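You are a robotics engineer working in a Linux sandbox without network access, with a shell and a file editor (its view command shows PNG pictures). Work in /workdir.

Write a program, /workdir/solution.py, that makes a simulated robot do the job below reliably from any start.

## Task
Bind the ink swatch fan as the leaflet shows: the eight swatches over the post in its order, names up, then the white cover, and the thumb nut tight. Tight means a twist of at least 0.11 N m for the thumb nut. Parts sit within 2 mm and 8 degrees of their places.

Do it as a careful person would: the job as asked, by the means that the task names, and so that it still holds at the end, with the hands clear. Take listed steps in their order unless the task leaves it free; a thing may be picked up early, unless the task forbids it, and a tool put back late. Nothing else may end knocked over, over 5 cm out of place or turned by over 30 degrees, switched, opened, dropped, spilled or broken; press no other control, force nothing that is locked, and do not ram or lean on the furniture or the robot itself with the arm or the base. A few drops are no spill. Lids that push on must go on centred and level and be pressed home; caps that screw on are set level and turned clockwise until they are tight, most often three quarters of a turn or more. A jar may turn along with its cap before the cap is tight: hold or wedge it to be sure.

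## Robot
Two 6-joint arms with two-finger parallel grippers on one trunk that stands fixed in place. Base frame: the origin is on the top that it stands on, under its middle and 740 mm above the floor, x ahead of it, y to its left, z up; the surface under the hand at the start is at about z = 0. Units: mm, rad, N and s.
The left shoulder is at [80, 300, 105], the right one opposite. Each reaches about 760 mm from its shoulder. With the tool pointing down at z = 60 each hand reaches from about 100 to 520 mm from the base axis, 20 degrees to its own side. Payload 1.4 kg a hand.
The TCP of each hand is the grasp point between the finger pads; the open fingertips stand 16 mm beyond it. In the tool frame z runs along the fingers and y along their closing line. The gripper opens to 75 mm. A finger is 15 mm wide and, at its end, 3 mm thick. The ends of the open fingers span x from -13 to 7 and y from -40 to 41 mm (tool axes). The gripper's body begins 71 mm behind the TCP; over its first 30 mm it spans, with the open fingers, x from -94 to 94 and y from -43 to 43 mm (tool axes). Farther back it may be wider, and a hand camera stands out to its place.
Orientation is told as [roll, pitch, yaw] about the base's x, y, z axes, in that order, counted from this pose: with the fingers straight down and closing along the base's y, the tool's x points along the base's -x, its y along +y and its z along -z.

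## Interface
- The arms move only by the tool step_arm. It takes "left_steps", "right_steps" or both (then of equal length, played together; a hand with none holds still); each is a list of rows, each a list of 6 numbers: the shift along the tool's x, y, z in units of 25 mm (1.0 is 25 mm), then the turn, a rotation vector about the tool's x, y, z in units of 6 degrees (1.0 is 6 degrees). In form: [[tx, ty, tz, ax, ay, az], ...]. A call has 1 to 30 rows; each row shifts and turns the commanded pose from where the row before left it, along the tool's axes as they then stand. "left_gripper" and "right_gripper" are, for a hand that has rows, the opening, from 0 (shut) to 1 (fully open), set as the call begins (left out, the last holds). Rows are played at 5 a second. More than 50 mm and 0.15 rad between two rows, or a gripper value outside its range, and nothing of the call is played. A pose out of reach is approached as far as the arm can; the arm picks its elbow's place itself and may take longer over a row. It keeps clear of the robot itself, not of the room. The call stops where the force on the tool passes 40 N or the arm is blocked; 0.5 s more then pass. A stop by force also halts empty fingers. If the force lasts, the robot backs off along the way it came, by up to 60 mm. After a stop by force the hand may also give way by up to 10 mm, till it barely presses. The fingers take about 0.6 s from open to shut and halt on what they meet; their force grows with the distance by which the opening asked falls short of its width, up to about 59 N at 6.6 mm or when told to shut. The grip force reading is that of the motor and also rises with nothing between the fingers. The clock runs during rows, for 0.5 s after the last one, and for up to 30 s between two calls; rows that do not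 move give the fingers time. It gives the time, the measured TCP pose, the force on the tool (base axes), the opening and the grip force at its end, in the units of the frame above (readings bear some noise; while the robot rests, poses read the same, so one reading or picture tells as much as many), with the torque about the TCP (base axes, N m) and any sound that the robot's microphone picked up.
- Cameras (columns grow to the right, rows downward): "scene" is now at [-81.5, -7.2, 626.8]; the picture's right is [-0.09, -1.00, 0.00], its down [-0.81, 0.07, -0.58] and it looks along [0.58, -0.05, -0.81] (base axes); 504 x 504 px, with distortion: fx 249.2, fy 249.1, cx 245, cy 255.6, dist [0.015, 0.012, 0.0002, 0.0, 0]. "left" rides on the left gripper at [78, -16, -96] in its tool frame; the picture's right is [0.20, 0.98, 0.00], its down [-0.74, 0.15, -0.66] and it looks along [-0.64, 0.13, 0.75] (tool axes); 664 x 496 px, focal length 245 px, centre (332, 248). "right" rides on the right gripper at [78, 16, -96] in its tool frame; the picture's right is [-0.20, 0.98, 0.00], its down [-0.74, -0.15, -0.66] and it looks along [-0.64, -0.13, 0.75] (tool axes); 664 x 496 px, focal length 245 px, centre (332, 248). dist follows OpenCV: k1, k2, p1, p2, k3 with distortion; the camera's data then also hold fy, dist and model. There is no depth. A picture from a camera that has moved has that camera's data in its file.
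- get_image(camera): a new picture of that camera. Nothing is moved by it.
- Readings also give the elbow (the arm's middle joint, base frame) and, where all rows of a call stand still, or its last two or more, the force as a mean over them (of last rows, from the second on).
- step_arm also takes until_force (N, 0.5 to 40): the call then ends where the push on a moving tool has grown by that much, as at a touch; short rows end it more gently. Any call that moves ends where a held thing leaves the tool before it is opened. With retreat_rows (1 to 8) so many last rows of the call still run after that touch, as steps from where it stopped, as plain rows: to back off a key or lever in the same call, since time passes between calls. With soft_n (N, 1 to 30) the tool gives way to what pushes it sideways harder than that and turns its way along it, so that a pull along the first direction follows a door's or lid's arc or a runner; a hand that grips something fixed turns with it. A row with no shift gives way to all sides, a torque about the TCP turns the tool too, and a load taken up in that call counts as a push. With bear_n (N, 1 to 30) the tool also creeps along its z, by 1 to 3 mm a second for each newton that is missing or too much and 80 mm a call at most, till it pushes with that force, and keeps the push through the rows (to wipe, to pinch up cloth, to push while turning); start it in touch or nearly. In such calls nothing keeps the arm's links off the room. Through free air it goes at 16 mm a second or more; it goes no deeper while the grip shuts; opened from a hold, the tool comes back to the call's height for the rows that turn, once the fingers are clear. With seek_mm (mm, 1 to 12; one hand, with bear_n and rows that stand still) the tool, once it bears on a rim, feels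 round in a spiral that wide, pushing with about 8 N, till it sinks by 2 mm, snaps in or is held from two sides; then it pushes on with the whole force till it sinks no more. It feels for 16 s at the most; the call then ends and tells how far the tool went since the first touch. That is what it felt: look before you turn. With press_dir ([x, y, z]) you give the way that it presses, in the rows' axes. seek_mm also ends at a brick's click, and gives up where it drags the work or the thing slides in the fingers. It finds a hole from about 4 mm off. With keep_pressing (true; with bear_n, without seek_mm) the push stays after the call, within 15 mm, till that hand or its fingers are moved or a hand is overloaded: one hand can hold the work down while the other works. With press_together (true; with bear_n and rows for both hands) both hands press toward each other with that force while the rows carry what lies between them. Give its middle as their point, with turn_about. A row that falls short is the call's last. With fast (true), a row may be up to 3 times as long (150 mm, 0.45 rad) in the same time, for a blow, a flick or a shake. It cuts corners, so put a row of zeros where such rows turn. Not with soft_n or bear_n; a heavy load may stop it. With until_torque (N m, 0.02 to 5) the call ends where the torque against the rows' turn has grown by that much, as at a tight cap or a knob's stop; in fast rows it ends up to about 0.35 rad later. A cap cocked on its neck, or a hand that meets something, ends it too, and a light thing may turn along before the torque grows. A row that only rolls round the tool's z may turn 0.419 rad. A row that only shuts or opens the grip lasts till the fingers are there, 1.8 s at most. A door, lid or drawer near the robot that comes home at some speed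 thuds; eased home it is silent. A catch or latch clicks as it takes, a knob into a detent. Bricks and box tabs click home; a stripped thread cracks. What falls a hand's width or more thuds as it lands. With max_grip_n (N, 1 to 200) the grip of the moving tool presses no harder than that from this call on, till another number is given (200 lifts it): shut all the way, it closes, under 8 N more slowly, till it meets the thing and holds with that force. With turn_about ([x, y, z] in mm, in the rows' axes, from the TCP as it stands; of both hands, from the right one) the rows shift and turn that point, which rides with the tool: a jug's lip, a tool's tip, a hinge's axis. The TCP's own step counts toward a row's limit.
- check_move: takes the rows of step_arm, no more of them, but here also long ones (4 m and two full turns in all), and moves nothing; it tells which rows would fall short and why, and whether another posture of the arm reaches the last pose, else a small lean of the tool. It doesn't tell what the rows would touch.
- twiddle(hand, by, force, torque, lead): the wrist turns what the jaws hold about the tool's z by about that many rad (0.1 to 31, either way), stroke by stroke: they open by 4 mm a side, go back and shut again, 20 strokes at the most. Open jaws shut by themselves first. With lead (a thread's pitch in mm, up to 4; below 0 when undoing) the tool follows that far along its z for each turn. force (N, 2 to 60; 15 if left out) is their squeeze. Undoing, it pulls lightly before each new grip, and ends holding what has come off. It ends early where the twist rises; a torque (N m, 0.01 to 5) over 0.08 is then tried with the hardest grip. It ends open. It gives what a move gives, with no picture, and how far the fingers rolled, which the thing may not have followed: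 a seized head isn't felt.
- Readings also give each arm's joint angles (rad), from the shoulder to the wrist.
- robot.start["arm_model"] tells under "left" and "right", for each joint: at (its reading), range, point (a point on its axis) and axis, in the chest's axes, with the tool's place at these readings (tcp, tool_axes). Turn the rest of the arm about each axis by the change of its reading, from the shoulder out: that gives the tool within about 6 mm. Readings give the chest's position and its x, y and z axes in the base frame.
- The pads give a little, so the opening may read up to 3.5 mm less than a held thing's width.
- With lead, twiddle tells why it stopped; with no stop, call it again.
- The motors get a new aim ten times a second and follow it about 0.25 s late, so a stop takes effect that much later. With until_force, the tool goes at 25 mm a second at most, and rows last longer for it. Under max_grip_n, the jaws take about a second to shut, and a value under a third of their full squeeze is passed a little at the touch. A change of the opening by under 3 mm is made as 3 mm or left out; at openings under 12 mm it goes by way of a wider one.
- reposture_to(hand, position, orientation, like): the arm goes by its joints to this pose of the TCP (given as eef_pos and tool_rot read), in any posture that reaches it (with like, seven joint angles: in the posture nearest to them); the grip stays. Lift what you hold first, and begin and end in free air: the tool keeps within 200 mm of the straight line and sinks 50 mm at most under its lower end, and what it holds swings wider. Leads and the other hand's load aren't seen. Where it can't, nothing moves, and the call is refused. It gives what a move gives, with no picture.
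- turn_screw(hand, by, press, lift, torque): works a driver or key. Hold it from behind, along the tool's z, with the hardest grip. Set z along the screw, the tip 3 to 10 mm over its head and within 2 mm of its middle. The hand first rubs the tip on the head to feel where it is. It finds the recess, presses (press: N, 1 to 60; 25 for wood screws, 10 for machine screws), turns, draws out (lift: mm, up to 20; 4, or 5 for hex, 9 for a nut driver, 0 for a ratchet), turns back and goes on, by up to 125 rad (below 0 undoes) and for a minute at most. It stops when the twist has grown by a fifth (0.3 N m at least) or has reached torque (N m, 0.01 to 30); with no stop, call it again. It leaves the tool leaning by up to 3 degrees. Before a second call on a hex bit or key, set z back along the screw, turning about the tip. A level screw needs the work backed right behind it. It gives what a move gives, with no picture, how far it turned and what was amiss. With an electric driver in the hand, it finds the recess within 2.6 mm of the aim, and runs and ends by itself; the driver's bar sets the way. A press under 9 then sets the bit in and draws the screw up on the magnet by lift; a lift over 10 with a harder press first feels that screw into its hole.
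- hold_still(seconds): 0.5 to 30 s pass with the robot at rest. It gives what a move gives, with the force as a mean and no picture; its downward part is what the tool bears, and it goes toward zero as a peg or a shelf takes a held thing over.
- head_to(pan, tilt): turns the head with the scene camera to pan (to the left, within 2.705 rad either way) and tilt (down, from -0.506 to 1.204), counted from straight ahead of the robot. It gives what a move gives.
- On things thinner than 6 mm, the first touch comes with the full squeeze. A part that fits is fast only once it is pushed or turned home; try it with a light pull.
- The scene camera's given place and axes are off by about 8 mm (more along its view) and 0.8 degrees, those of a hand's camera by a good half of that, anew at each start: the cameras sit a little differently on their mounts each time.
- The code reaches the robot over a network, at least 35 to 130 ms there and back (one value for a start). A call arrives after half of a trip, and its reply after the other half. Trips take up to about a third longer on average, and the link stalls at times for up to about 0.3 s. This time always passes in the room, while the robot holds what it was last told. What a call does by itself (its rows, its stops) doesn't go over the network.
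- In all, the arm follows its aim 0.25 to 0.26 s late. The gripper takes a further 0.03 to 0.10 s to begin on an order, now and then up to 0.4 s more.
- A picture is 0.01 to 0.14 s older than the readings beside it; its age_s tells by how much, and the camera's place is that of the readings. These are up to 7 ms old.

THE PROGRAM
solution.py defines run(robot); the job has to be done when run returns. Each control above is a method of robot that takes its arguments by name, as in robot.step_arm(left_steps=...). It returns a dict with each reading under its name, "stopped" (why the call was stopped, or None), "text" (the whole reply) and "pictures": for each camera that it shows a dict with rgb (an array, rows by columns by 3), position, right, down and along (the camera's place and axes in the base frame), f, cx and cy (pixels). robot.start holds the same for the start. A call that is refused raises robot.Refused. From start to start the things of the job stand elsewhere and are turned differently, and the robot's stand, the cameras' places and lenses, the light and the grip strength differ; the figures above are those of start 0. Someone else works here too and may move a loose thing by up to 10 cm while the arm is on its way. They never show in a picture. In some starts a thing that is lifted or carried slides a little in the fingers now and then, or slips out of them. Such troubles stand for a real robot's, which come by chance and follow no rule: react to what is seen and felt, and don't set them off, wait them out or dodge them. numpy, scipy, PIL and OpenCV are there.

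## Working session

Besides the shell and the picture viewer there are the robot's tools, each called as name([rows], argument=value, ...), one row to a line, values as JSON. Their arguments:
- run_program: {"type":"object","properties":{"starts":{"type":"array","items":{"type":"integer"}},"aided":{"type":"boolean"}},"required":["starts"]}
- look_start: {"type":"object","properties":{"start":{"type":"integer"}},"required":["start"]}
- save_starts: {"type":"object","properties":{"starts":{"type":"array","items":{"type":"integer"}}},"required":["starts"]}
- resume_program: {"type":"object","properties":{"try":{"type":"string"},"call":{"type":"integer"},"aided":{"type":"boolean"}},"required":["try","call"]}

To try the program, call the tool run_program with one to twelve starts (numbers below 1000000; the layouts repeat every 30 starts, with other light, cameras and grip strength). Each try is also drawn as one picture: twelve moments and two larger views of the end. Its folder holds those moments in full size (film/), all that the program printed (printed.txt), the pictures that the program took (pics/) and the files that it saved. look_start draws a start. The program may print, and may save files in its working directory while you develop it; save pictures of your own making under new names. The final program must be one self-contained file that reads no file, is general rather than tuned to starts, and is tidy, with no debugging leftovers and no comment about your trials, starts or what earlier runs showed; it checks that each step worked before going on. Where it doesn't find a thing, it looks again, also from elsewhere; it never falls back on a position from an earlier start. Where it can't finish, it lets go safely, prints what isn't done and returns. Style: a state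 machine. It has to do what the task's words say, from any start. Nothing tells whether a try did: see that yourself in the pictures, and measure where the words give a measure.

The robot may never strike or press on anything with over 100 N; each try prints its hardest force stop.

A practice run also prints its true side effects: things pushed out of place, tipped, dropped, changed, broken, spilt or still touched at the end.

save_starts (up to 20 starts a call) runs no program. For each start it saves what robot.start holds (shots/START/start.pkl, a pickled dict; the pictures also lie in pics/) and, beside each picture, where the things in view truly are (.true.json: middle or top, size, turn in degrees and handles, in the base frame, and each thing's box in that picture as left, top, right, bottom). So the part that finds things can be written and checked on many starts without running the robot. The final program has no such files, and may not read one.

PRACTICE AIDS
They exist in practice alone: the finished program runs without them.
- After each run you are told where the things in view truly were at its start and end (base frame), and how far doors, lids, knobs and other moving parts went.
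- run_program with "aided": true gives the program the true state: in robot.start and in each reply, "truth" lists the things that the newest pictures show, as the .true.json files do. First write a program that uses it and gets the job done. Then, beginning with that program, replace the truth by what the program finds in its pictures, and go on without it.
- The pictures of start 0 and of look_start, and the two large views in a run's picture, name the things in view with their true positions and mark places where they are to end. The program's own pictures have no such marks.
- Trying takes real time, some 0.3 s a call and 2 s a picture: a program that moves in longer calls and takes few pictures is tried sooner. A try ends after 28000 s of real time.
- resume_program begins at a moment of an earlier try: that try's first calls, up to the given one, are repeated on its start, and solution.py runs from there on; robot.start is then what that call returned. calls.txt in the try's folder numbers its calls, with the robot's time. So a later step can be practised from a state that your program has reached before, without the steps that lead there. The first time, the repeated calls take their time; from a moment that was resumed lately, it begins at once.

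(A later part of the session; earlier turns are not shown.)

```bash
cd /workdir; ls; ls dev | head -100; wc src/*.py; cat dev/build.sh; cat dev/e_drop.py; cat dev/shim.py
```

```text
__pycache__
dev
pics
runs
shots
solution.py
src
start0
view
build.sh
cams.pkl
cases
col.pkl
dump.py
e_drag.py
e_drop.py
e_flip.py
e_res.py
ed.py
ed1.py
exp2.py
exp_head.py
f.sh
fix.pkl
fix2.pkl
hole0.pkl
hole1.pkl
kin.py
load.py
m1.py
m2.py
m3.py
m4.py
m5.py
m6.py
m7.py
mont.py
o1.txt
o2.txt
o3.txt
p.sh
p1.py
p2.py
p3.py
p4.py
p5.py
p6.py
q.sh
reach.py
shim.py
src_017
src_019
src_021
src_022
src_025
src_030
stats_017_start1,017_start.pkl
stats_017_start8,017_start.pkl
t_bias.py
t_calls.py
t_col.py
t_drops.py
t_dump.py
t_faces.py
t_geo.py
t_hole.py
t_lag.py
t_multi.py
t_nut.py
t_obs.py
t_plan.py
t_replay.py
t_scene.py
t_show.py
t_slip.py
t_smoke.py
t_survey.py
t_tips.py
t_tips2.py
t_tips3.py
tile.py
truefit.py
trunk_data.pkl
vis.py
x1.py
x2.py
x20.py
x21.py
x22.py
x23.py
x24.py
x25.py
x26.py
x27.py
x28.py
x3.py
x30.py
x31.py
x32.py
x33.py
x34.py
x35.py
x36.py
x37.py
x38.py
x39.py
x4.py
x40.py
x5.py
   279   1461  10616 src/a_geometry.py
   420   2501  20435 src/b_vision.py
   302   1764  15574 src/c_arm.py
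   375   2202  19659 src/d_table.py
   285   2010  16032 src/e_plan.py
   437   2050  20522 src/f_job.py
  2098  11988 102838 total
#!/bin/bash
cd /workdir; cat src/*.py dev/shim.py "$@" > solution.py; python3 -m py_compile solution.py && wc -l solution.py
def inject(job,seed,span=50,names=PARTS):
    rnd=np.random.default_rng(seed); due={n:int(rnd.integers(2,span)) for n in names}
    play=Arm.play
    def patched(self,frames,opening=None,**options):
        name=self.held and self.held.name
        if name in due and opening is None and self.holds() and not job.table.nut:
            k=due[name]
            if k>=len(frames): due[name]-=len(frames)
            else:
                del due[name]
                if k: play(self,frames[:k])
                log('DROP',name,self.loads[0].position-job.table.jig[:3,3]*(1,1,0),round(np.degrees(yaw_of(self.loads[0].frame))))
                play(self,frames[k:k+2]+frames[k:k+2][-1:],grip_width(name)+5)
                play(self,[self.command]*3,0)
                self.command=self.command
                raise Interrupted('test drop')
        play(self,frames,opening,**options)
    Arm.play=patched
def experiment(robot):
    job=Job(robot); inject(job,int(abs(robot.start['left_eef_pos'][2])*1000+abs(robot.start['right_eef_pos'][0])*10)+SEED)
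    drive(job,job.survey)
SEED=3


# ---- development only
import pickle, time, os, traceback
np.set_printoptions(suppress=True, linewidth=220, precision=2)
def tw(t): return np.r_[t[:3], np.degrees(t[3:])].round(1)
class Rec:
    def __init__(s, robot): s.r=robot; s.start=robot.start; s.Refused=robot.Refused; s.calls=[]; s.n=0; s.t=0
    def __getattr__(s, name):
        def f(**kw):
            r=getattr(s.r,name)(**kw); s.n+=1; s.t=r.get('time_s',s.t)
            s.calls.append((name,kw,{**r,'pictures':{c:{k:v for k,v in p.items() if k!='rgb'} for c,p in r.get('pictures',{}).items()}}))
            if r.get('stopped'): log('STOPPED',name,r['stopped'])
            if name not in('step_arm','get_image') or any(k in kw for k in('bear_n','until_force','until_torque')): log('TEXT',name,[l for l in r['text'].split('\n') if not l.startswith(('left_','right_','chest','head','time'))])
            for k in r:
                if 'sound' in k and r[k]: log('SOUND',r[k])
            return r
        return f
REC=None; FIX=[]
_print=print
def print(*a): _print(*a); log('PRINT',*a)
LOG=[]
def log(*a): LOG.append(' '.join(str(x) for x in (f'[{REC.n} {REC.t:.0f}s]',*a))); open('log.txt','a').write(LOG[-1]+'\n')
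_observe=Table.observe
def observe(self,arm,*a,**k):
    v=_observe(self,arm,*a,**k); d=v.debug
    FIX.append((arm.side,d['joints'],d['twist'],d['remaining'],d['total'],REC.n))
    log('   see',arm.side[0],tw(d['innovation']),f"n{d['tries']}",d['total'],' '.join(f'{n[:3]}{m.hits}/{m.count}' for n,m in d['matches'].items()),getattr(v,'load_match',''),d['holes'] or '')
    im=v.rgb*(0.6+0.4*v.clear[...,None]); im=cv2.resize(im[:340],None,fx=2,fy=2,interpolation=cv2.INTER_CUBIC).clip(0,255).astype(np.uint8).copy()
    for t in d['things']+([arm.held.at(v.carrier@arm.held.frame)] if arm.held else []):
        for p in v.project(carry(t.frame,t.shape.points)):
            if np.abs(p).max()<2000: cv2.circle(im,tuple(((p+.5)*2-.5).round().astype(int)),1,(0,255,255),-1)
    os.makedirs('o',exist_ok=True); cv2.imwrite(f'o/{REC.n:03d}.jpg',im[...,::-1],[cv2.IMWRITE_JPEG_QUALITY,88])
    return v
Table.observe=observe
class _P(pickle.Pickler):
    def persistent_id(s,o):
        if o is REC: return 'REC'
        if isinstance(o,(type,np.ndarray)):
            for k,v in globals().items():
                if v is o and (isinstance(o,np.ndarray) or o.__module__==Job.__module__): return k
        for k,v in SHAPES.items():
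            if v is o: return 'S:'+k
class _U(pickle.Unpickler):
    def persistent_load(s,k): return SHAPES[k[2:]] if k.startswith('S:') else globals()[k]
def save_job(job,state):
    os.makedirs('s',exist_ok=True)
    for a in job.arms: a.reply={k:v for k,v in a.reply.items() if k!='pictures'}
    with open(f's/{REC.n:03d}_{state}.pkl','wb') as f: _P(f).dump(job)
def load_job(path):
    import glob
    path=glob.glob('/workdir/runs/'+path)[0]; REC.n=int(os.path.basename(path)[:3])
    return _U(open(path,'rb')).load()
def drive(job,state,stop=None):
    while state:
        if stop and stop(job,state): return state
        save_job(job,state.__name__); log('STATE',state.__name__,job.name if job.table else '')
        state=job.step(state)
    save_job(job,"end")
def _run(robot):
    job=Job(robot); drive(job,job.survey)
def run(robot):
    global REC
    REC=Rec(robot); t0=time.time()
    try: (experiment if 'experiment' in globals() else _run)(REC)
    except Exception as e: log(traceback.format_exc()); _print('CRASH',repr(e))
    _print('real',round(time.time()-t0),'cpu',round(time.process_time()))
    pickle.dump((robot.start,REC.calls,FIX),open('log.pkl','wb'))
```

```bash
cd /workdir; cat src/a_geometry.py src/b_vision.py
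```

```text
"""Bind the ink swatch fan: eight swatches over the post, the white cover, the thumb nut.

The scene camera maps the board. The hand cameras fit the outlines of the known parts, which
gives the places of the parts and teaches each arm how far its motor readings are off. The left
hand threads every part; a part that it cannot take the right way round is first laid out anew.
Units are mm, rad and N.
"""
import collections
import copy
import functools
import itertools

import cv2
import numpy as np
from scipy.ndimage import median_filter
from scipy.spatial.transform import Rotation

# The leaflet's order, from the back cover up.
ORDER = ("red", "orange", "yellow", "green", "blue", "purple", "brown", "grey", "cover")

# A plate's frame has its origin in the middle of its top face and its x towards the hole.
PLATE_LENGTH, PLATE_WIDTH, CORNER_RADIUS = 120.0, 38.0, 6.0
HOLE_AT, HOLE_RADIUS = 45.0, 3.4
BOARD_LENGTH, BOARD_WIDTH, BOARD_TOP = 620.0, 280.0, 10.0
REST_TOP = 19.2          # of the jig's corner blocks, and of the bars on which the plates wait
BACK_TOP = 19.5          # of the back cover in its jig
BAR_SIZE = np.array([24.0, 8.0])
BARS = np.array([(x, side * y) for side, xs in ((1, (-125, 125, 195, 265)), (-1, (-195, -125, 125, 195, 265)))
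                 for x in xs for y in (38.0, 98.0)])        # their middles, counted from the jig
POST_TOP, PIN_TOP = 48.0, 45.0
PIN_AT = (-35.0, 22.5)
NUT_RADIUS, NUT_HEIGHT, NUT_HEAD, NUT_BORE = 11.4, 13.0, 10.0, 3.0
LEAFLET_GAP, LEAFLET_LEAN, LEAFLET_HEIGHT = 12.0, np.radians(26), 270.0

# Colours against the board's: log brightness, log red/green, log green/blue.
COLOURS = {
    "red": (-0.94, 1.31, -0.46), "orange": (-0.56, 0.52, 0.76), "yellow": (-0.6, 0.13, 1.58),
    "green": (-0.72, -0.89, 0.20), "blue": (-0.84, -0.48, -0.66), "purple": (-0.5, 0.46, -0.8),
    "brown": (-0.89, 0.31, 0.18), "grey": (-0.04, -0.06, -0.10), "cover": (0.22, -0.05, -0.09),
    "back": (-1.28, -0.03, -0.12), "nut": (-0.7, 0.18, 0.61), "blocks": (-0.12, 0.10, 0.22),
    "bars": (-0.12, 0.10, 0.22), "board": (0.0, 0.0, 0.0),
}
PALE = ("grey", "cover")
FACES = {**dict.fromkeys(ORDER, "name"), "cover": "title"}      # the print that belongs on top

# The gripper in the tool frame.
FULL_OPENING = 75.0
TIP = np.array([0.0, 0.0, 16.0])        # between the fingers' ends
FINGER_RIM = np.array([(6.4, 43.4, 0), (6.9, 40.1, 16), (7, 37.5, 16), (-4.2, 37.5, 16),
                       (-13.5, 37.5, 6)])   # an open finger's outline, as its camera sees it
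LEFT_CAMERA_AT = np.array([78.4, -16.3, -96.6])     # the right one is its mirror image
LEFT_CAMERA_AXES = np.array([(0.2029, 0.9792, 0), (-0.7383, 0.1531, -0.6569), (-0.6432, 0.1332, 0.754)]).T
TOOL_DOWN = np.diag([-1.0, 1.0, -1.0])
UP = np.array([0.0, 0.0, 1.0])


# ---------------------------------------------------------------- poses

def turn(rotvec):
    return Rotation.from_rotvec(rotvec).as_matrix()


def pose(position=(0, 0, 0), rotation=None):
    result = np.eye(4)
    result[:3, 3] = position
    if rotation is not None:
        result[:3, :3] = rotation
    return result


def flat_pose(x, y, z, yaw):
    return pose((x, y, z), turn(yaw * UP))


def inverse(frame):
    return pose(-frame[:3, :3].T @ frame[:3, 3], frame[:3, :3].T)


def carry(frame, points):
    """Points given in a frame, in that frame's parent."""
    return np.asarray(points, float) @ frame[:3, :3].T + frame[:3, 3]


def nudge(frame, twist):
    """The frame shifted by twist[:3] and turned about its origin by twist[3:]."""
    return pose(frame[:3, 3] + twist[:3], turn(twist[3:]) @ frame[:3, :3])


def shifted(frame, shift):
    return pose(frame[:3, 3] + shift, frame[:3, :3])


def turned_about(point, rotvec):
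    return pose(point, turn(rotvec)) @ pose(-point)


def twist_between(start, end):
    spin = Rotation.from_matrix(end[:3, :3] @ start[:3, :3].T).as_rotvec()
    return np.r_[end[:3, 3] - start[:3, 3], spin]


def yaw_of(frame):
    return np.arctan2(frame[1, 0], frame[0, 0])


def roll_of(frame):
    return np.arctan2(frame[2, 1], frame[2, 2])


def tilt_of(frame):
    return np.arccos(np.clip(frame[2, 2], -1, 1))


def wrap(angle):
    return (angle + np.pi) % (2 * np.pi) - np.pi


def square_up(matrix):
    u, _, vt = np.linalg.svd(matrix)
    return u @ vt


def spread(x, y, z, roll, pitch, yaw):
    """Covariance of a twist from standard deviations in mm and degrees."""
    return np.diag(np.r_[x, y, z, np.radians([roll, pitch, yaw])] ** 2)


def in_axes(frame, doubt):
    """A covariance given in a frame's axes, in the axes of that frame's parent."""
    spin = np.kron(np.eye(2), frame[:3, :3])
    return spin @ doubt @ spin.T


def grid(xs, ys, z):
    x, y = np.meshgrid(xs, ys, indexing="ij")
    return np.stack([x, y, np.full(x.shape, float(z))], -1)


# ---------------------------------------------------------------- shapes

def line_edge(start, end, normal, step):
    count = int(np.hypot(*np.subtract(end, start)) / step) + 1
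    return np.linspace(start, end, count), np.tile(normal, (count, 1))


def box_edges(length, width, corner, step):
    a, b = length / 2, width / 2
    return [edge for s in (1, -1) for edge in (
        line_edge((corner - a, s * b), (a - corner, s * b), (0, s), step),
        line_edge((s * a, corner - b), (s * a, b - corner), (s, 0), step * 0.7))]


def round_edge(centre_x, radius, outward, count):
    angles = np.arange(count) * 2 * np.pi / count
    normals = np.c_[np.cos(angles), np.sin(angles)]
    return normals * radius + (centre_x, 0), normals * outward


class Shape:
    """The edges of a thing's top face, with the side that drops below them."""

    def __init__(self, edges, side, size=None, bore=None):
        rim_count = sum(len(points) for points, _ in edges)
        edges = edges + ([bore] if bore else [])
        self.points, self.normals = (
            np.pad(np.vstack([edge[i] for edge in edges]).astype(float), ((0, 0), (0, 1)))
            for i in (0, 1))
        self.rim = np.arange(len(self.points)) < rim_count
        self.ends = self.rim & (np.abs(self.normals[:, 0]) > 0.7)
        self.side = side
        self.size = size


def thickness(name):
    return 3.0 if name in ("cover", "back") else 2.0


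def grip_width(name):
    return 2 * NUT_RADIUS if name == "nut" else PLATE_WIDTH


def plate_shape(name):
    bore = None if name == "back" else round_edge(HOLE_AT, HOLE_RADIUS, -1, 14)
    return Shape(box_edges(PLATE_LENGTH, PLATE_WIDTH, CORNER_RADIUS + 0.5, 3.0), thickness(name),
                 (PLATE_LENGTH, PLATE_WIDTH, thickness(name)), bore)


def block_edges():
    """Outer edges of the jig's four L-shaped corner blocks."""
    return [edge for a in (1, -1) for b in (1, -1) for edge in (
        line_edge((a * 65.3, b * 6.5), (a * 65.3, b * 23), (a, 0), 1.2),
        line_edge((a * 47.5, b * 24.3), (a * 64, b * 24.3), (0, b), 1.2),
        line_edge((a * 61.5, b * 5.0), (a * 64.2, b * 5.0), (0, -b), 1.2))]


SHAPES = {name: plate_shape(name) for name in ORDER + ("back",)}
SHAPES["blocks"] = Shape(block_edges(), 0.0)
SHAPES["bars"] = Shape([(points + middle, normals) for middle in BARS
                        for points, normals in box_edges(*BAR_SIZE, 1.5, 3.4)], 0.0)
SHAPES["board"] = Shape(box_edges(BOARD_LENGTH, BOARD_WIDTH, 3.0, 7.0), BOARD_TOP)
SHAPES["nut"] = Shape([round_edge(0, NUT_RADIUS, 1, 48)], NUT_HEAD,
                      (2 * NUT_RADIUS, 2 * NUT_RADIUS, NUT_HEIGHT), round_edge(0, NUT_BORE, -1, 14))


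class Thing:
    """A shape at a pose, with the covariance of that pose."""

    def __init__(self, name, frame, doubt, hole_clue=0.0, face_down=False):
        self.name, self.frame, self.doubt = name, frame, doubt
        self.hole_clue = hole_clue      # how clearly the hole has been seen at the +x end
        self.face_down = face_down
        self.shape = SHAPES[name]

    @property
    def position(self):
        return self.frame[:3, 3]

    @property
    def hole_known(self):
        return self.name == "nut" or self.hole_clue > 0.3

    @property
    def known(self):
        """Whether a hand camera has seen it where it lies, and which end has the hole."""
        return self.hole_known and self.doubt is not ROUGHLY

    @property
    def leans(self):
        return self.doubt is LEANING

    def at(self, frame, doubt=None):
        """A copy at another pose."""
        return Thing(self.name, frame, self.doubt if doubt is None else doubt, self.hole_clue, self.face_down)

    def resembles(self, other):
        """Whether it lies about as the other does."""
        return (self.leans == other.leans and self.face_down == other.face_down
                and np.abs(self.corners() - other.corners()).max() < 10)

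    def corners(self):
        length, width, height = self.shape.size
        return carry(self.frame, [(x * length / 2, y * width / 2, z)
                                  for x in (-1, 1) for y in (-1, 1) for z in (0, -height)])

    def covers(self, points, margin):
        """Which points lie over or under the thing, or within the margin of it."""
        local = carry(inverse(self.frame), points)
        half = np.array(self.shape.size[:2]) / 2 + margin
        return (np.abs(local[..., :2]) < half).all(-1)

    def hides(self, eye, points, margin):
        """Which points the thing hides from the eye."""
        length, width, height = self.shape.size
        low = np.array([-length / 2 - margin, -width / 2 - margin, -height])
        high = np.array([length / 2 + margin, width / 2 + margin, 0.0])
        local = inverse(self.frame)
        origin = carry(local, eye)
        rays = carry(local, points) - origin + 1e-9
        a, b = (low - origin) / rays, (high - origin) / rays
        enter, leave = np.minimum(a, b).max(-1), np.maximum(a, b).min(-1)
        return (enter < leave) & (enter < 1 - 1e-3) & (leave > 0)


def lying(shift, yaw):
    """Doubt about a thing that lies flat at a known height."""
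    return spread(shift, shift, 0.05, 0.03, 0.03, yaw)


def floating(shift, angle):
    return spread(shift, shift, shift, angle, angle, angle)


FIXED = lying(0.02, 0.01)
CLOSELY = spread(0.8, 0.8, 0.2, 0.1, 0.1, 0.6)      # a part seen to lie level
ASKEW = floating(2, 2)                              # one seen to lie otherwise
ABOUT = spread(2, 2, 1, 0.5, 0.5, 1.5)              # one that the scene camera has seen on its bars
ROUGHLY = spread(6, 6, 6, 2, 2, 4)                  # a part that no hand camera has seen where it lies
LEANING = floating(2, 20)       # an upright stand-in for a leaning nut, with its x along the lean
HALF_TURN = flat_pose(0, 0, 0, np.pi)

# ---------------------------------------------------------------- pictures

PALM_ROW = 330      # below this row a hand camera sees its own gripper


def colour_features(rgb, board):
    logs = np.log((rgb + 12.0) / (board + 12.0))
    return np.stack([logs.mean(-1), logs[..., 0] - logs[..., 1], logs[..., 1] - logs[..., 2]], -1)


def mismatch(features, name):
    """How far colour features are from a part's, in light or in shade: a squared distance."""
    brightness, *hue = COLOURS[name]
    hue_spread = 0.2 if name == "back" else 0.05 + 0.2 * np.hypot(*hue)
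    light_spread = 0.6 if name == "nut" else 0.35
    return (((features[..., 0] - brightness) / light_spread) ** 2
            + ((features[..., 1:] - hue) ** 2).sum(-1) / hue_spread ** 2)


def likeness(features, name):
    return np.exp(-0.5 * mismatch(features, name)).astype(np.float32)


def lit_colour(colours):
    brightness = colours.sum(1)
    return np.median(colours[brightness >= np.percentile(brightness, 30)], 0)


def camera_frame(picture):
    axes = np.c_[picture["right"], picture["down"], picture["along"]]
    return pose(picture["position"], square_up(axes))


class View:
    """A picture with its camera, which rides at `mount` on the pose `carrier`."""

    def __init__(self, picture, carrier=None, mount=None):
        self.rgb = picture["rgb"].astype(np.float32)
        self.focal = np.array([picture["f"], picture.get("fy", picture["f"])])
        self.centre = np.array([picture["cx"], picture["cy"]]) - 0.5
        self.distortion = picture.get("dist")
        self.carrier = camera_frame(picture) if carrier is None else carrier
        self.mount = np.eye(4) if mount is None else mount
        self.clear = np.ones(self.rgb.shape[:2], np.float32)
        self.seen = set()       # what has been recognised in it
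        self.board_colour = np.percentile(self.rgb[:len(self.rgb) // 2], 70, axis=(0, 1))

    @property
    def camera(self):
        return self.carrier @ self.mount

    @property
    def eye(self):
        return self.camera[:3, 3]

    def pixels(self, local):
        """Pixels of points in the camera's frame; those behind it land far outside."""
        depth = local[..., 2:]
        xy = np.where(depth > 5, local[..., :2] / np.maximum(depth, 5), 9.0)
        if self.distortion is not None:
            k1, k2, p1, p2, k3 = self.distortion
            x, y = xy[..., :1], xy[..., 1:]
            r2 = x * x + y * y
            xy = xy * (1 + k1 * r2 + k2 * r2 ** 2 + k3 * r2 ** 3) + np.concatenate(
                [2 * p1 * x * y + p2 * (r2 + 2 * x * x), p1 * (r2 + 2 * y * y) + 2 * p2 * x * y], -1)
        return xy * self.focal + self.centre

    def project(self, points):
        return self.pixels(carry(inverse(self.camera), points))

    def project_nudged(self, points, twists):
        """Pixels of the points for each of many twists of the carrier."""
        pivot = self.carrier[:3, 3]
        return self.project((points - pivot - twists[:, None, :3]) @ turn(twists[:, 3:]) + pivot)

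    def sample(self, pixels, image=None):
        image = self.rgb if image is None else image
        flat = np.clip(pixels, -1e4, 1e4).astype(np.float32).reshape(-1, pixels.shape[-2], 2)
        values = cv2.remap(image, flat[..., 0], flat[..., 1], cv2.INTER_LINEAR, borderValue=0)
        return values.reshape(pixels.shape[:-1] + image.shape[2:])

    def sees(self, points):
        return self.sample(self.project(points), self.clear) > 0.99

    def features(self, points):
        return colour_features(self.sample(self.project(points)), self.board_colour)

    def mask_gripper(self, opening):
        hulls = [[(x, s * (opening / 2 + y), z) for z, xs, ys in (
            (16, (-4, 7), (0, 3)), (-62, (-70, 12), (0, 23))) for x in xs for y in ys]
            for s in (1, -1)]
        for hull in hulls:
            pixels = self.pixels(carry(inverse(self.mount), hull))
            cv2.fillConvexPoly(self.clear, cv2.convexHull(pixels.round().astype(np.int32)), 0.0)
        self.clear[PALM_ROW:] = 0
        self.clear = cv2.erode(self.clear, np.ones((7, 7), np.uint8))

    def with_fingers(self):
        """A copy in which only the gripper's body is masked."""
        other = copy.copy(self)
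        other.clear = np.ones_like(self.clear)
        other.clear[PALM_ROW:] = 0
        return other

    def balance(self, board, things):
        """Take the board's colour from where it lies bare."""
< truncated lines 387-409 >
...f.count = len(hits), len(in_view)
        self.shows_bore = (~shape.rim[hits]).sum() >= 10
        # The ends count on their own, as only they or the hole fix an outline lengthwise.
        lengthwise = 0.1 + shape.ends[hits].sum() / max(shape.ends[in_view].sum(), 10)
        self.agreement = min(self.hits / max(self.count, 40), max(lengthwise, 0.7 * self.shows_bore))


def hidden(view, points, owner, occluders, margin):
    """Which points of a thing are hidden by other things."""
    result = np.zeros(points.shape[:-1], bool)
    for other in occluders:
        if other.name != owner.name and other.shape.size:
            result |= other.hides(view.eye, points, margin)
    return result


def find_edges(view, thing, reach, occluders):
    """Look along the normals of a thing's outline for the edges in the picture.

    Returns the outline's indices, the pixels found, the normals in the picture, which of them
    were in view and which showed an edge.
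    """
    shape, frame = thing.shape, thing.frame
    points, normals = carry(frame, shape.points), shape.normals @ frame[:3, :3].T
    index = np.flatnonzero(view.sees(points) & view.sees(points + 2 * normals)
                           & ~hidden(view, points, thing, occluders, 1.5)
                           & (shape.rim | thing.hole_known))
    if not len(index):
        return index, np.zeros((0, 2)), np.zeros((0, 2)), np.zeros(0, bool)
    points, normals = points[index], normals[index]
    top = view.project(points)
    along = view.project(points + 0.2 * np.cross(frame[:3, 2], normals)) - top
    along /= np.linalg.norm(along, axis=1, keepdims=True) + 1e-9
    across = along[:, ::-1] * (1, -1)
    across *= np.sign(((view.project(points + 0.2 * normals) - top) * across).sum(1))[:, None]
    side = ((view.project(points - shape.side * frame[:3, 2]) - top) * across).sum(1)
    side = np.where(shape.rim[index], np.maximum(side, 0), 0)
    steps = np.arange(-reach - 1.5, reach + 1.6, 0.5)

    def profile(offset):
        line = top[:, None] + (steps + offset[:, None])[..., None] * across[:, None]
        return sum(view.sample(line + k * along[:, None]) for k in (-0.8, 0, 0.8)) / 3

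    def slope(colours):
        return np.sqrt(np.linalg.norm(colours[:, 4:-1] - colours[:, 1:-4], axis=2))

    upper = profile(np.zeros(len(top)))
    strength = (slope(upper) + slope(profile(side))) / 2
    offsets = (steps[4:-1] + steps[1:-4]) / 2
    inside = likeness(colour_features(upper[:, :-5], view.board_colour), thing.name)
    inside = cv2.dilate(inside, np.array([[1, 1, 1, 0, 0]], np.uint8))
    score = strength * (0.4 + inside) * np.exp(-0.25 * (offsets / reach) ** 2)
    rows, best = np.arange(len(top)), np.clip(score.argmax(1), 1, len(offsets) - 2)
    for _ in range(2):
        climb = np.stack([strength[rows, best + k] for k in (-1, 0, 1)]).argmax(0) - 1
        best = np.clip(best + climb, 1, len(offsets) - 2)
    a, b, c = (strength[rows, best + k] for k in (-1, 0, 1))
    offset = offsets[best] + 0.5 * np.clip(0.5 * (a - c) / np.minimum(a - 2 * b + c, -1e-6), -1, 1)
    found = (b > 2.6) & (b >= a) & (b >= c)
    return index, top + offset[:, None] * across, across, found


def edge_terms(view, thing, edges):
    """Residuals in pixels, the outline's points, and each residual's slope by its point."""
    index, pixels, across, found = edges
    points = carry(thing.frame, thing.shape.points[index[found]])
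    local = carry(inverse(view.camera), points)
    normal = across[found]
    residuals = ((view.pixels(local) - pixels[found]) * normal).sum(1)
    slope = np.c_[normal, -(normal * local[:, :2]).sum(1) / local[:, 2]]
    return residuals, points, slope * (view.focal[0] / local[:, 2:]) @ view.camera[:3, :3].T


def fit_outlines(view, doubt, things, reach, occluders=(), expected=None):
    """Move the camera and the things, each within its doubt, till the outlines match.

    The camera's doubt is about the carrier pose `expected`, or else about its present one.
    Returns its remaining doubt and, by name, each thing's Match.
    """
    size = 6 * (len(things) + 1)
    prior = np.zeros((size, size))
    for k, covariance in enumerate([doubt] + [thing.doubt for thing in things]):
        prior[6 * k:6 * k + 6, 6 * k:6 * k + 6] = np.linalg.inv(covariance)
    origins = [view.carrier if expected is None else expected] + [thing.frame for thing in things]
    state = np.r_[twist_between(origins[0], view.carrier), np.zeros(size - 6)]
    for span in [r for r in (12, 8, 5, 3) if r <= reach] + [2, 1.5]:
        edges = [find_edges(view, thing, span, occluders) for thing in things]
        for scale in (span / 2, span / 3, span / 4):
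            normal, gradient, matches = prior.copy(), prior @ state, {}
            for k, (thing, found) in enumerate(zip(things, edges), 1):
                residuals, points, slope = edge_terms(view, thing, found)
                jacobian = np.c_[-slope, -np.cross(points - view.carrier[:3, 3], slope),
                                 slope, np.cross(points - thing.position, slope)]
                weights = 2.0 / (1 + (residuals / scale) ** 2) ** 1.5
                columns = np.r_[0:6, 6 * k:6 * k + 6]
                normal[np.ix_(columns, columns)] += jacobian.T @ (jacobian * weights[:, None])
                gradient[columns] += jacobian.T @ (weights * residuals)
                matches[thing.name] = Match(thing.shape, found[0], found[0][found[3]][np.abs(residuals) < 0.7])
            state -= np.linalg.solve(normal, gradient)
            view.carrier = nudge(origins[0], state[:6])
            for k, thing in enumerate(things, 1):
                thing.frame = nudge(origins[k], state[6 * k:6 * k + 6])
    return np.linalg.inv(normal)[:6, :6], matches


def random_search(score, doubt, blurs):
    """The twist with the best score within a doubt, sought in ever sharper pictures."""
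    random = np.random.default_rng(0)
    mean, covariance, stiffness = np.zeros(6), 1.5 * doubt, np.linalg.inv(doubt)
    for blur in blurs:
        twists = mean + random.standard_normal((700, 6)) @ np.linalg.cholesky(covariance).T
        scores = score(twists, blur) - 0.3 * ((twists @ stiffness) * twists).sum(1)
        elite = twists[np.argsort(-scores)[:35]]
        mean, covariance = elite.mean(0), 1.5 * np.cov(elite.T) + 0.0002 * doubt
    return mean


def match_colours(view, things, doubt, move_camera, occluders=()):
    """Move the camera, or else the one thing, so that outlines enclose their colours."""
    features = colour_features(view.rgb, view.board_colour)
    probes = []
    for thing in things:
        rim = np.flatnonzero(thing.shape.rim)[::3]
        points, normals = thing.shape.points[rim], thing.shape.normals[rim]
        points = carry(thing.frame, np.r_[points - 3 * normals, points + 4 * normals])
        weights = np.repeat([1.0, -0.8], len(rim)) * ~hidden(view, points, thing, occluders, 2)
        probes.append((points, weights, likeness(features, thing.name) * view.clear))

    def pixels(points, twists):
        if move_camera:
            return view.project_nudged(points, twists)
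        pivot = things[0].position
        return view.project((points - pivot) @ turn(-twists[:, 3:]) + pivot + twists[:, None, :3])

    def score(twists, blur):
        return sum(view.sample(pixels(points, twists), cv2.GaussianBlur(image, (0, 0), blur)) @ weights
                   for points, weights, image in probes)

    twist = random_search(score, doubt, (7, 5, 4, 3, 2, 1.5, 1))
    if move_camera:
        view.carrier = nudge(view.carrier, twist)
    else:
        things[0].frame = nudge(things[0].frame, twist)


def rate_poses(view, part, frames):
    """For many poses of a part, how well its outline encloses its colour and lies on edges."""
    rim = np.flatnonzero(part.shape.rim)[::3]
    features = cv2.GaussianBlur(colour_features(view.rgb, view.board_colour), (0, 0), 1.5)

    def probe(outwards):
        points = part.shape.points[rim] + outwards * part.shape.normals[rim]
        pixels = view.project(points @ frames[:, :3, :3].transpose(0, 2, 1) + frames[:, None, :3, 3])
        found, clear = view.sample(pixels, features), view.sample(pixels, view.clear)
        return found, clear, clear * likeness(found, part.name)

    (inner, _, inside), (outer, clear, outside) = probe(-5), probe(5)
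    contrast = clear * np.minimum(np.linalg.norm(inner - outer, axis=2) / 0.2, 1)
    return (inside * (1 + contrast) - 0.8 * outside).mean(1)


def measure_mount(picture, mount):
    """A hand camera's twist about the fingertips from its nominal mount, with the hand wide open."""
    view = View(picture, pose(TIP), pose(-TIP) @ mount)
    points, normals = [], []
    for side in (1, -1):
        rim = FINGER_RIM * (1, side, 1)
        for start, end in zip(rim, rim[1:]):
            count = int(np.linalg.norm(end - start) / 0.7)
            points.append(start + (np.arange(count)[:, None] + 0.5) / count * (end - start))
            normal = side * (view.project(end) - view.project(start))[::-1] * (-1, 1)
            normals.append(np.tile(normal / np.linalg.norm(normal), (count, 1)))
    points, normals = np.vstack(points), np.vstack(normals)
    brightness = view.rgb.max(2)
    finger_level = np.percentile(brightness[255:300, 190:470], 25)

    def score(twists, blur):
        pixels, step = view.project_nudged(points, twists), max(blur, 1.0)
        soft = cv2.GaussianBlur(view.rgb, (0, 0), blur)
        inner, outer = (view.sample(pixels + s * step * normals, soft) for s in (-1, 1))
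        level = view.sample(pixels - (step + 1) * normals, brightness) / finger_level
        contrast = np.sqrt(np.linalg.norm(outer - inner, axis=2)) * (outer.max(2) > inner.max(2))
        return (contrast / (1 + (level / 2.5) ** 4)).sum(1) / 3

    return random_search(score, floating(5, 0.4), (4, 3, 2.5, 2, 1.5, 1, 0.7, 0.5, 0.5))


def visible(view, points, thing, occluders):
    return view.sees(points) & ~hidden(view, points, thing, occluders, 1)


def colour_share(view, thing, occluders=()):
    """The share of a thing's top face whose colour fits the thing better than it fits others."""
    rim = thing.shape.rim
    points = carry(thing.frame, thing.shape.points[rim] - 4 * thing.shape.normals[rim])
    features = view.features(points)[visible(view, points, thing, occluders)]
    if len(features) < 12:
        return 0.0
    alike = PALE + ("board",) if thing.name in PALE else (thing.name,)
    rivals = [mismatch(features, name) for name in ORDER + ("board",) if name not in alike]
    return (np.min([mismatch(features, name) for name in alike], 0) < np.min(rivals, 0)).mean()


def brass_patch(view, middle):
    """The middle of a nut-sized yellow patch near a point, as far from the eye as that; or None."""
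    sight = (middle - view.eye) / np.linalg.norm(middle - view.eye)
    across = np.cross(sight, UP) / np.linalg.norm(sight[:2])
    square = grid(*[np.arange(-18.0, 19)] * 2, 0)[..., :2]
    disc = square[np.linalg.norm(square, axis=2) < 18] @ np.array([across, np.cross(sight, across)])
    for _ in range(5):
        points = middle + disc
        yellowness = view.features(points)[:, 2] * view.sees(points)
        ground, peak = np.percentile(yellowness, (50, 90))
        patch = points[yellowness >= (ground + peak) / 2]
        middle = patch.mean(0)
    log('brass', round(peak - ground, 2), len(patch), middle)
    return middle if peak - ground > 0.25 and 180 < len(patch) < 480 else None


def face_of(view, plate, occluders=()):
    """What a plate shows: a "name" along its middle, a "title" beside that, or it is "blank".

    None if the picture doesn't tell.
    """
    across = np.arange(-16, 17.0)
    points = carry(plate.frame, grid(np.arange(-24, 25.0), across, 0))
    seen = visible(view, points.reshape(-1, 3), plate, occluders).reshape(points.shape[:2])
    brightness = np.log(view.sample(view.project(points)).sum(2) + 36)
    ink = np.abs(brightness - median_filter(brightness, (1, 29), mode="nearest"))

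    def lettering(line):
        in_view = seen[:, np.abs(across - line) <= 10].all(1)
        strokes = ink[in_view][:, np.abs(across - line) <= 3].max(1)
        return np.percentile(strokes, 60) if in_view.mean() > 0.4 else np.nan

    middle, beside = lettering(0), np.fmax(lettering(9), lettering(-9))
    if middle > 0.18:
        return "name"
    if beside > 0.17 and plate.name in PALE:
        return "title"
    return "blank" if middle < 0.11 and beside < 0.11 else None


def hole_evidence(view, plate, occluders):
    """Above 0 if the plate's +x end shows a clean hole or its other end shows none."""
    rings = np.pad([round_edge(0, radius, 1, 24)[0] for radius in (1.7, 5.5, 8)], ((0, 0), (0, 0), (0, 1)))
    shifts = np.arange(-12, 13, 1.5)
    faintness = 4.0 if plate.name == "grey" else 1.0    # the board hardly shows through that one's hole

    def evidence(x):
        points = carry(plate.frame, rings.reshape(-1, 3) + np.outer(x + shifts, (1, 0, 0))[:, None])
        seen = visible(view, points, plate, occluders).all(1)
        features = view.features(points)
        contrast = np.linalg.norm(features - np.median(features[:, 24:], 1, keepdims=True), axis=2)
        clean = np.percentile(contrast[:, :24], 25, 1) - 1.5 * np.percentile(contrast[:, 24:], 90, 1)
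        best = faintness * clean[seen].max(initial=0)
        return best if best > 0.15 else -0.2 * seen.all() / faintness

    return evidence(HOLE_AT) - evidence(-HOLE_AT)


# ---------------------------------------------------------------- searching a plane

CELL = 2.0


def search_plane(view, name, points, taken=()):
    """The best place for a part on a level grid of points: (score from 0 to 1, pose).

    The places of the things taken count only where the part's colour lies on top of them.
    """
    features = view.features(points)
    image = likeness(features, name) * view.sees(points)
    for thing in taken:
        image *= ~thing.covers(points, 2) | (mismatch(features, thing.name) > mismatch(features, name) + 6)
    span = np.arange(-72, 73, CELL)
    u, v = np.meshgrid(span, span, indexing="ij")
    best = (-1.0, None)
    for yaw in [0.0] if name == "nut" else np.radians(np.arange(0, 180, 5)):
        if name == "nut":
            outside = np.hypot(u, v) - NUT_RADIUS
        else:
            along, across = u * np.cos(yaw) + v * np.sin(yaw), v * np.cos(yaw) - u * np.sin(yaw)
            outside = np.maximum(np.abs(along) - PLATE_LENGTH / 2, np.abs(across) - PLATE_WIDTH / 2)
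        inner, ring = (outside < -1) & (outside > -10), (outside > 3) & (outside < 10)
        kernel = (inner / inner.sum() - ring / ring.sum()).astype(np.float32)
        scores = cv2.filter2D(image, -1, kernel, borderType=cv2.BORDER_REPLICATE)
        i, j = np.unravel_index(scores.argmax(), scores.shape)
        if scores[i, j] > best[0]:
            best = float(scores[i, j]), flat_pose(*points[i, j], yaw)
    return best
```

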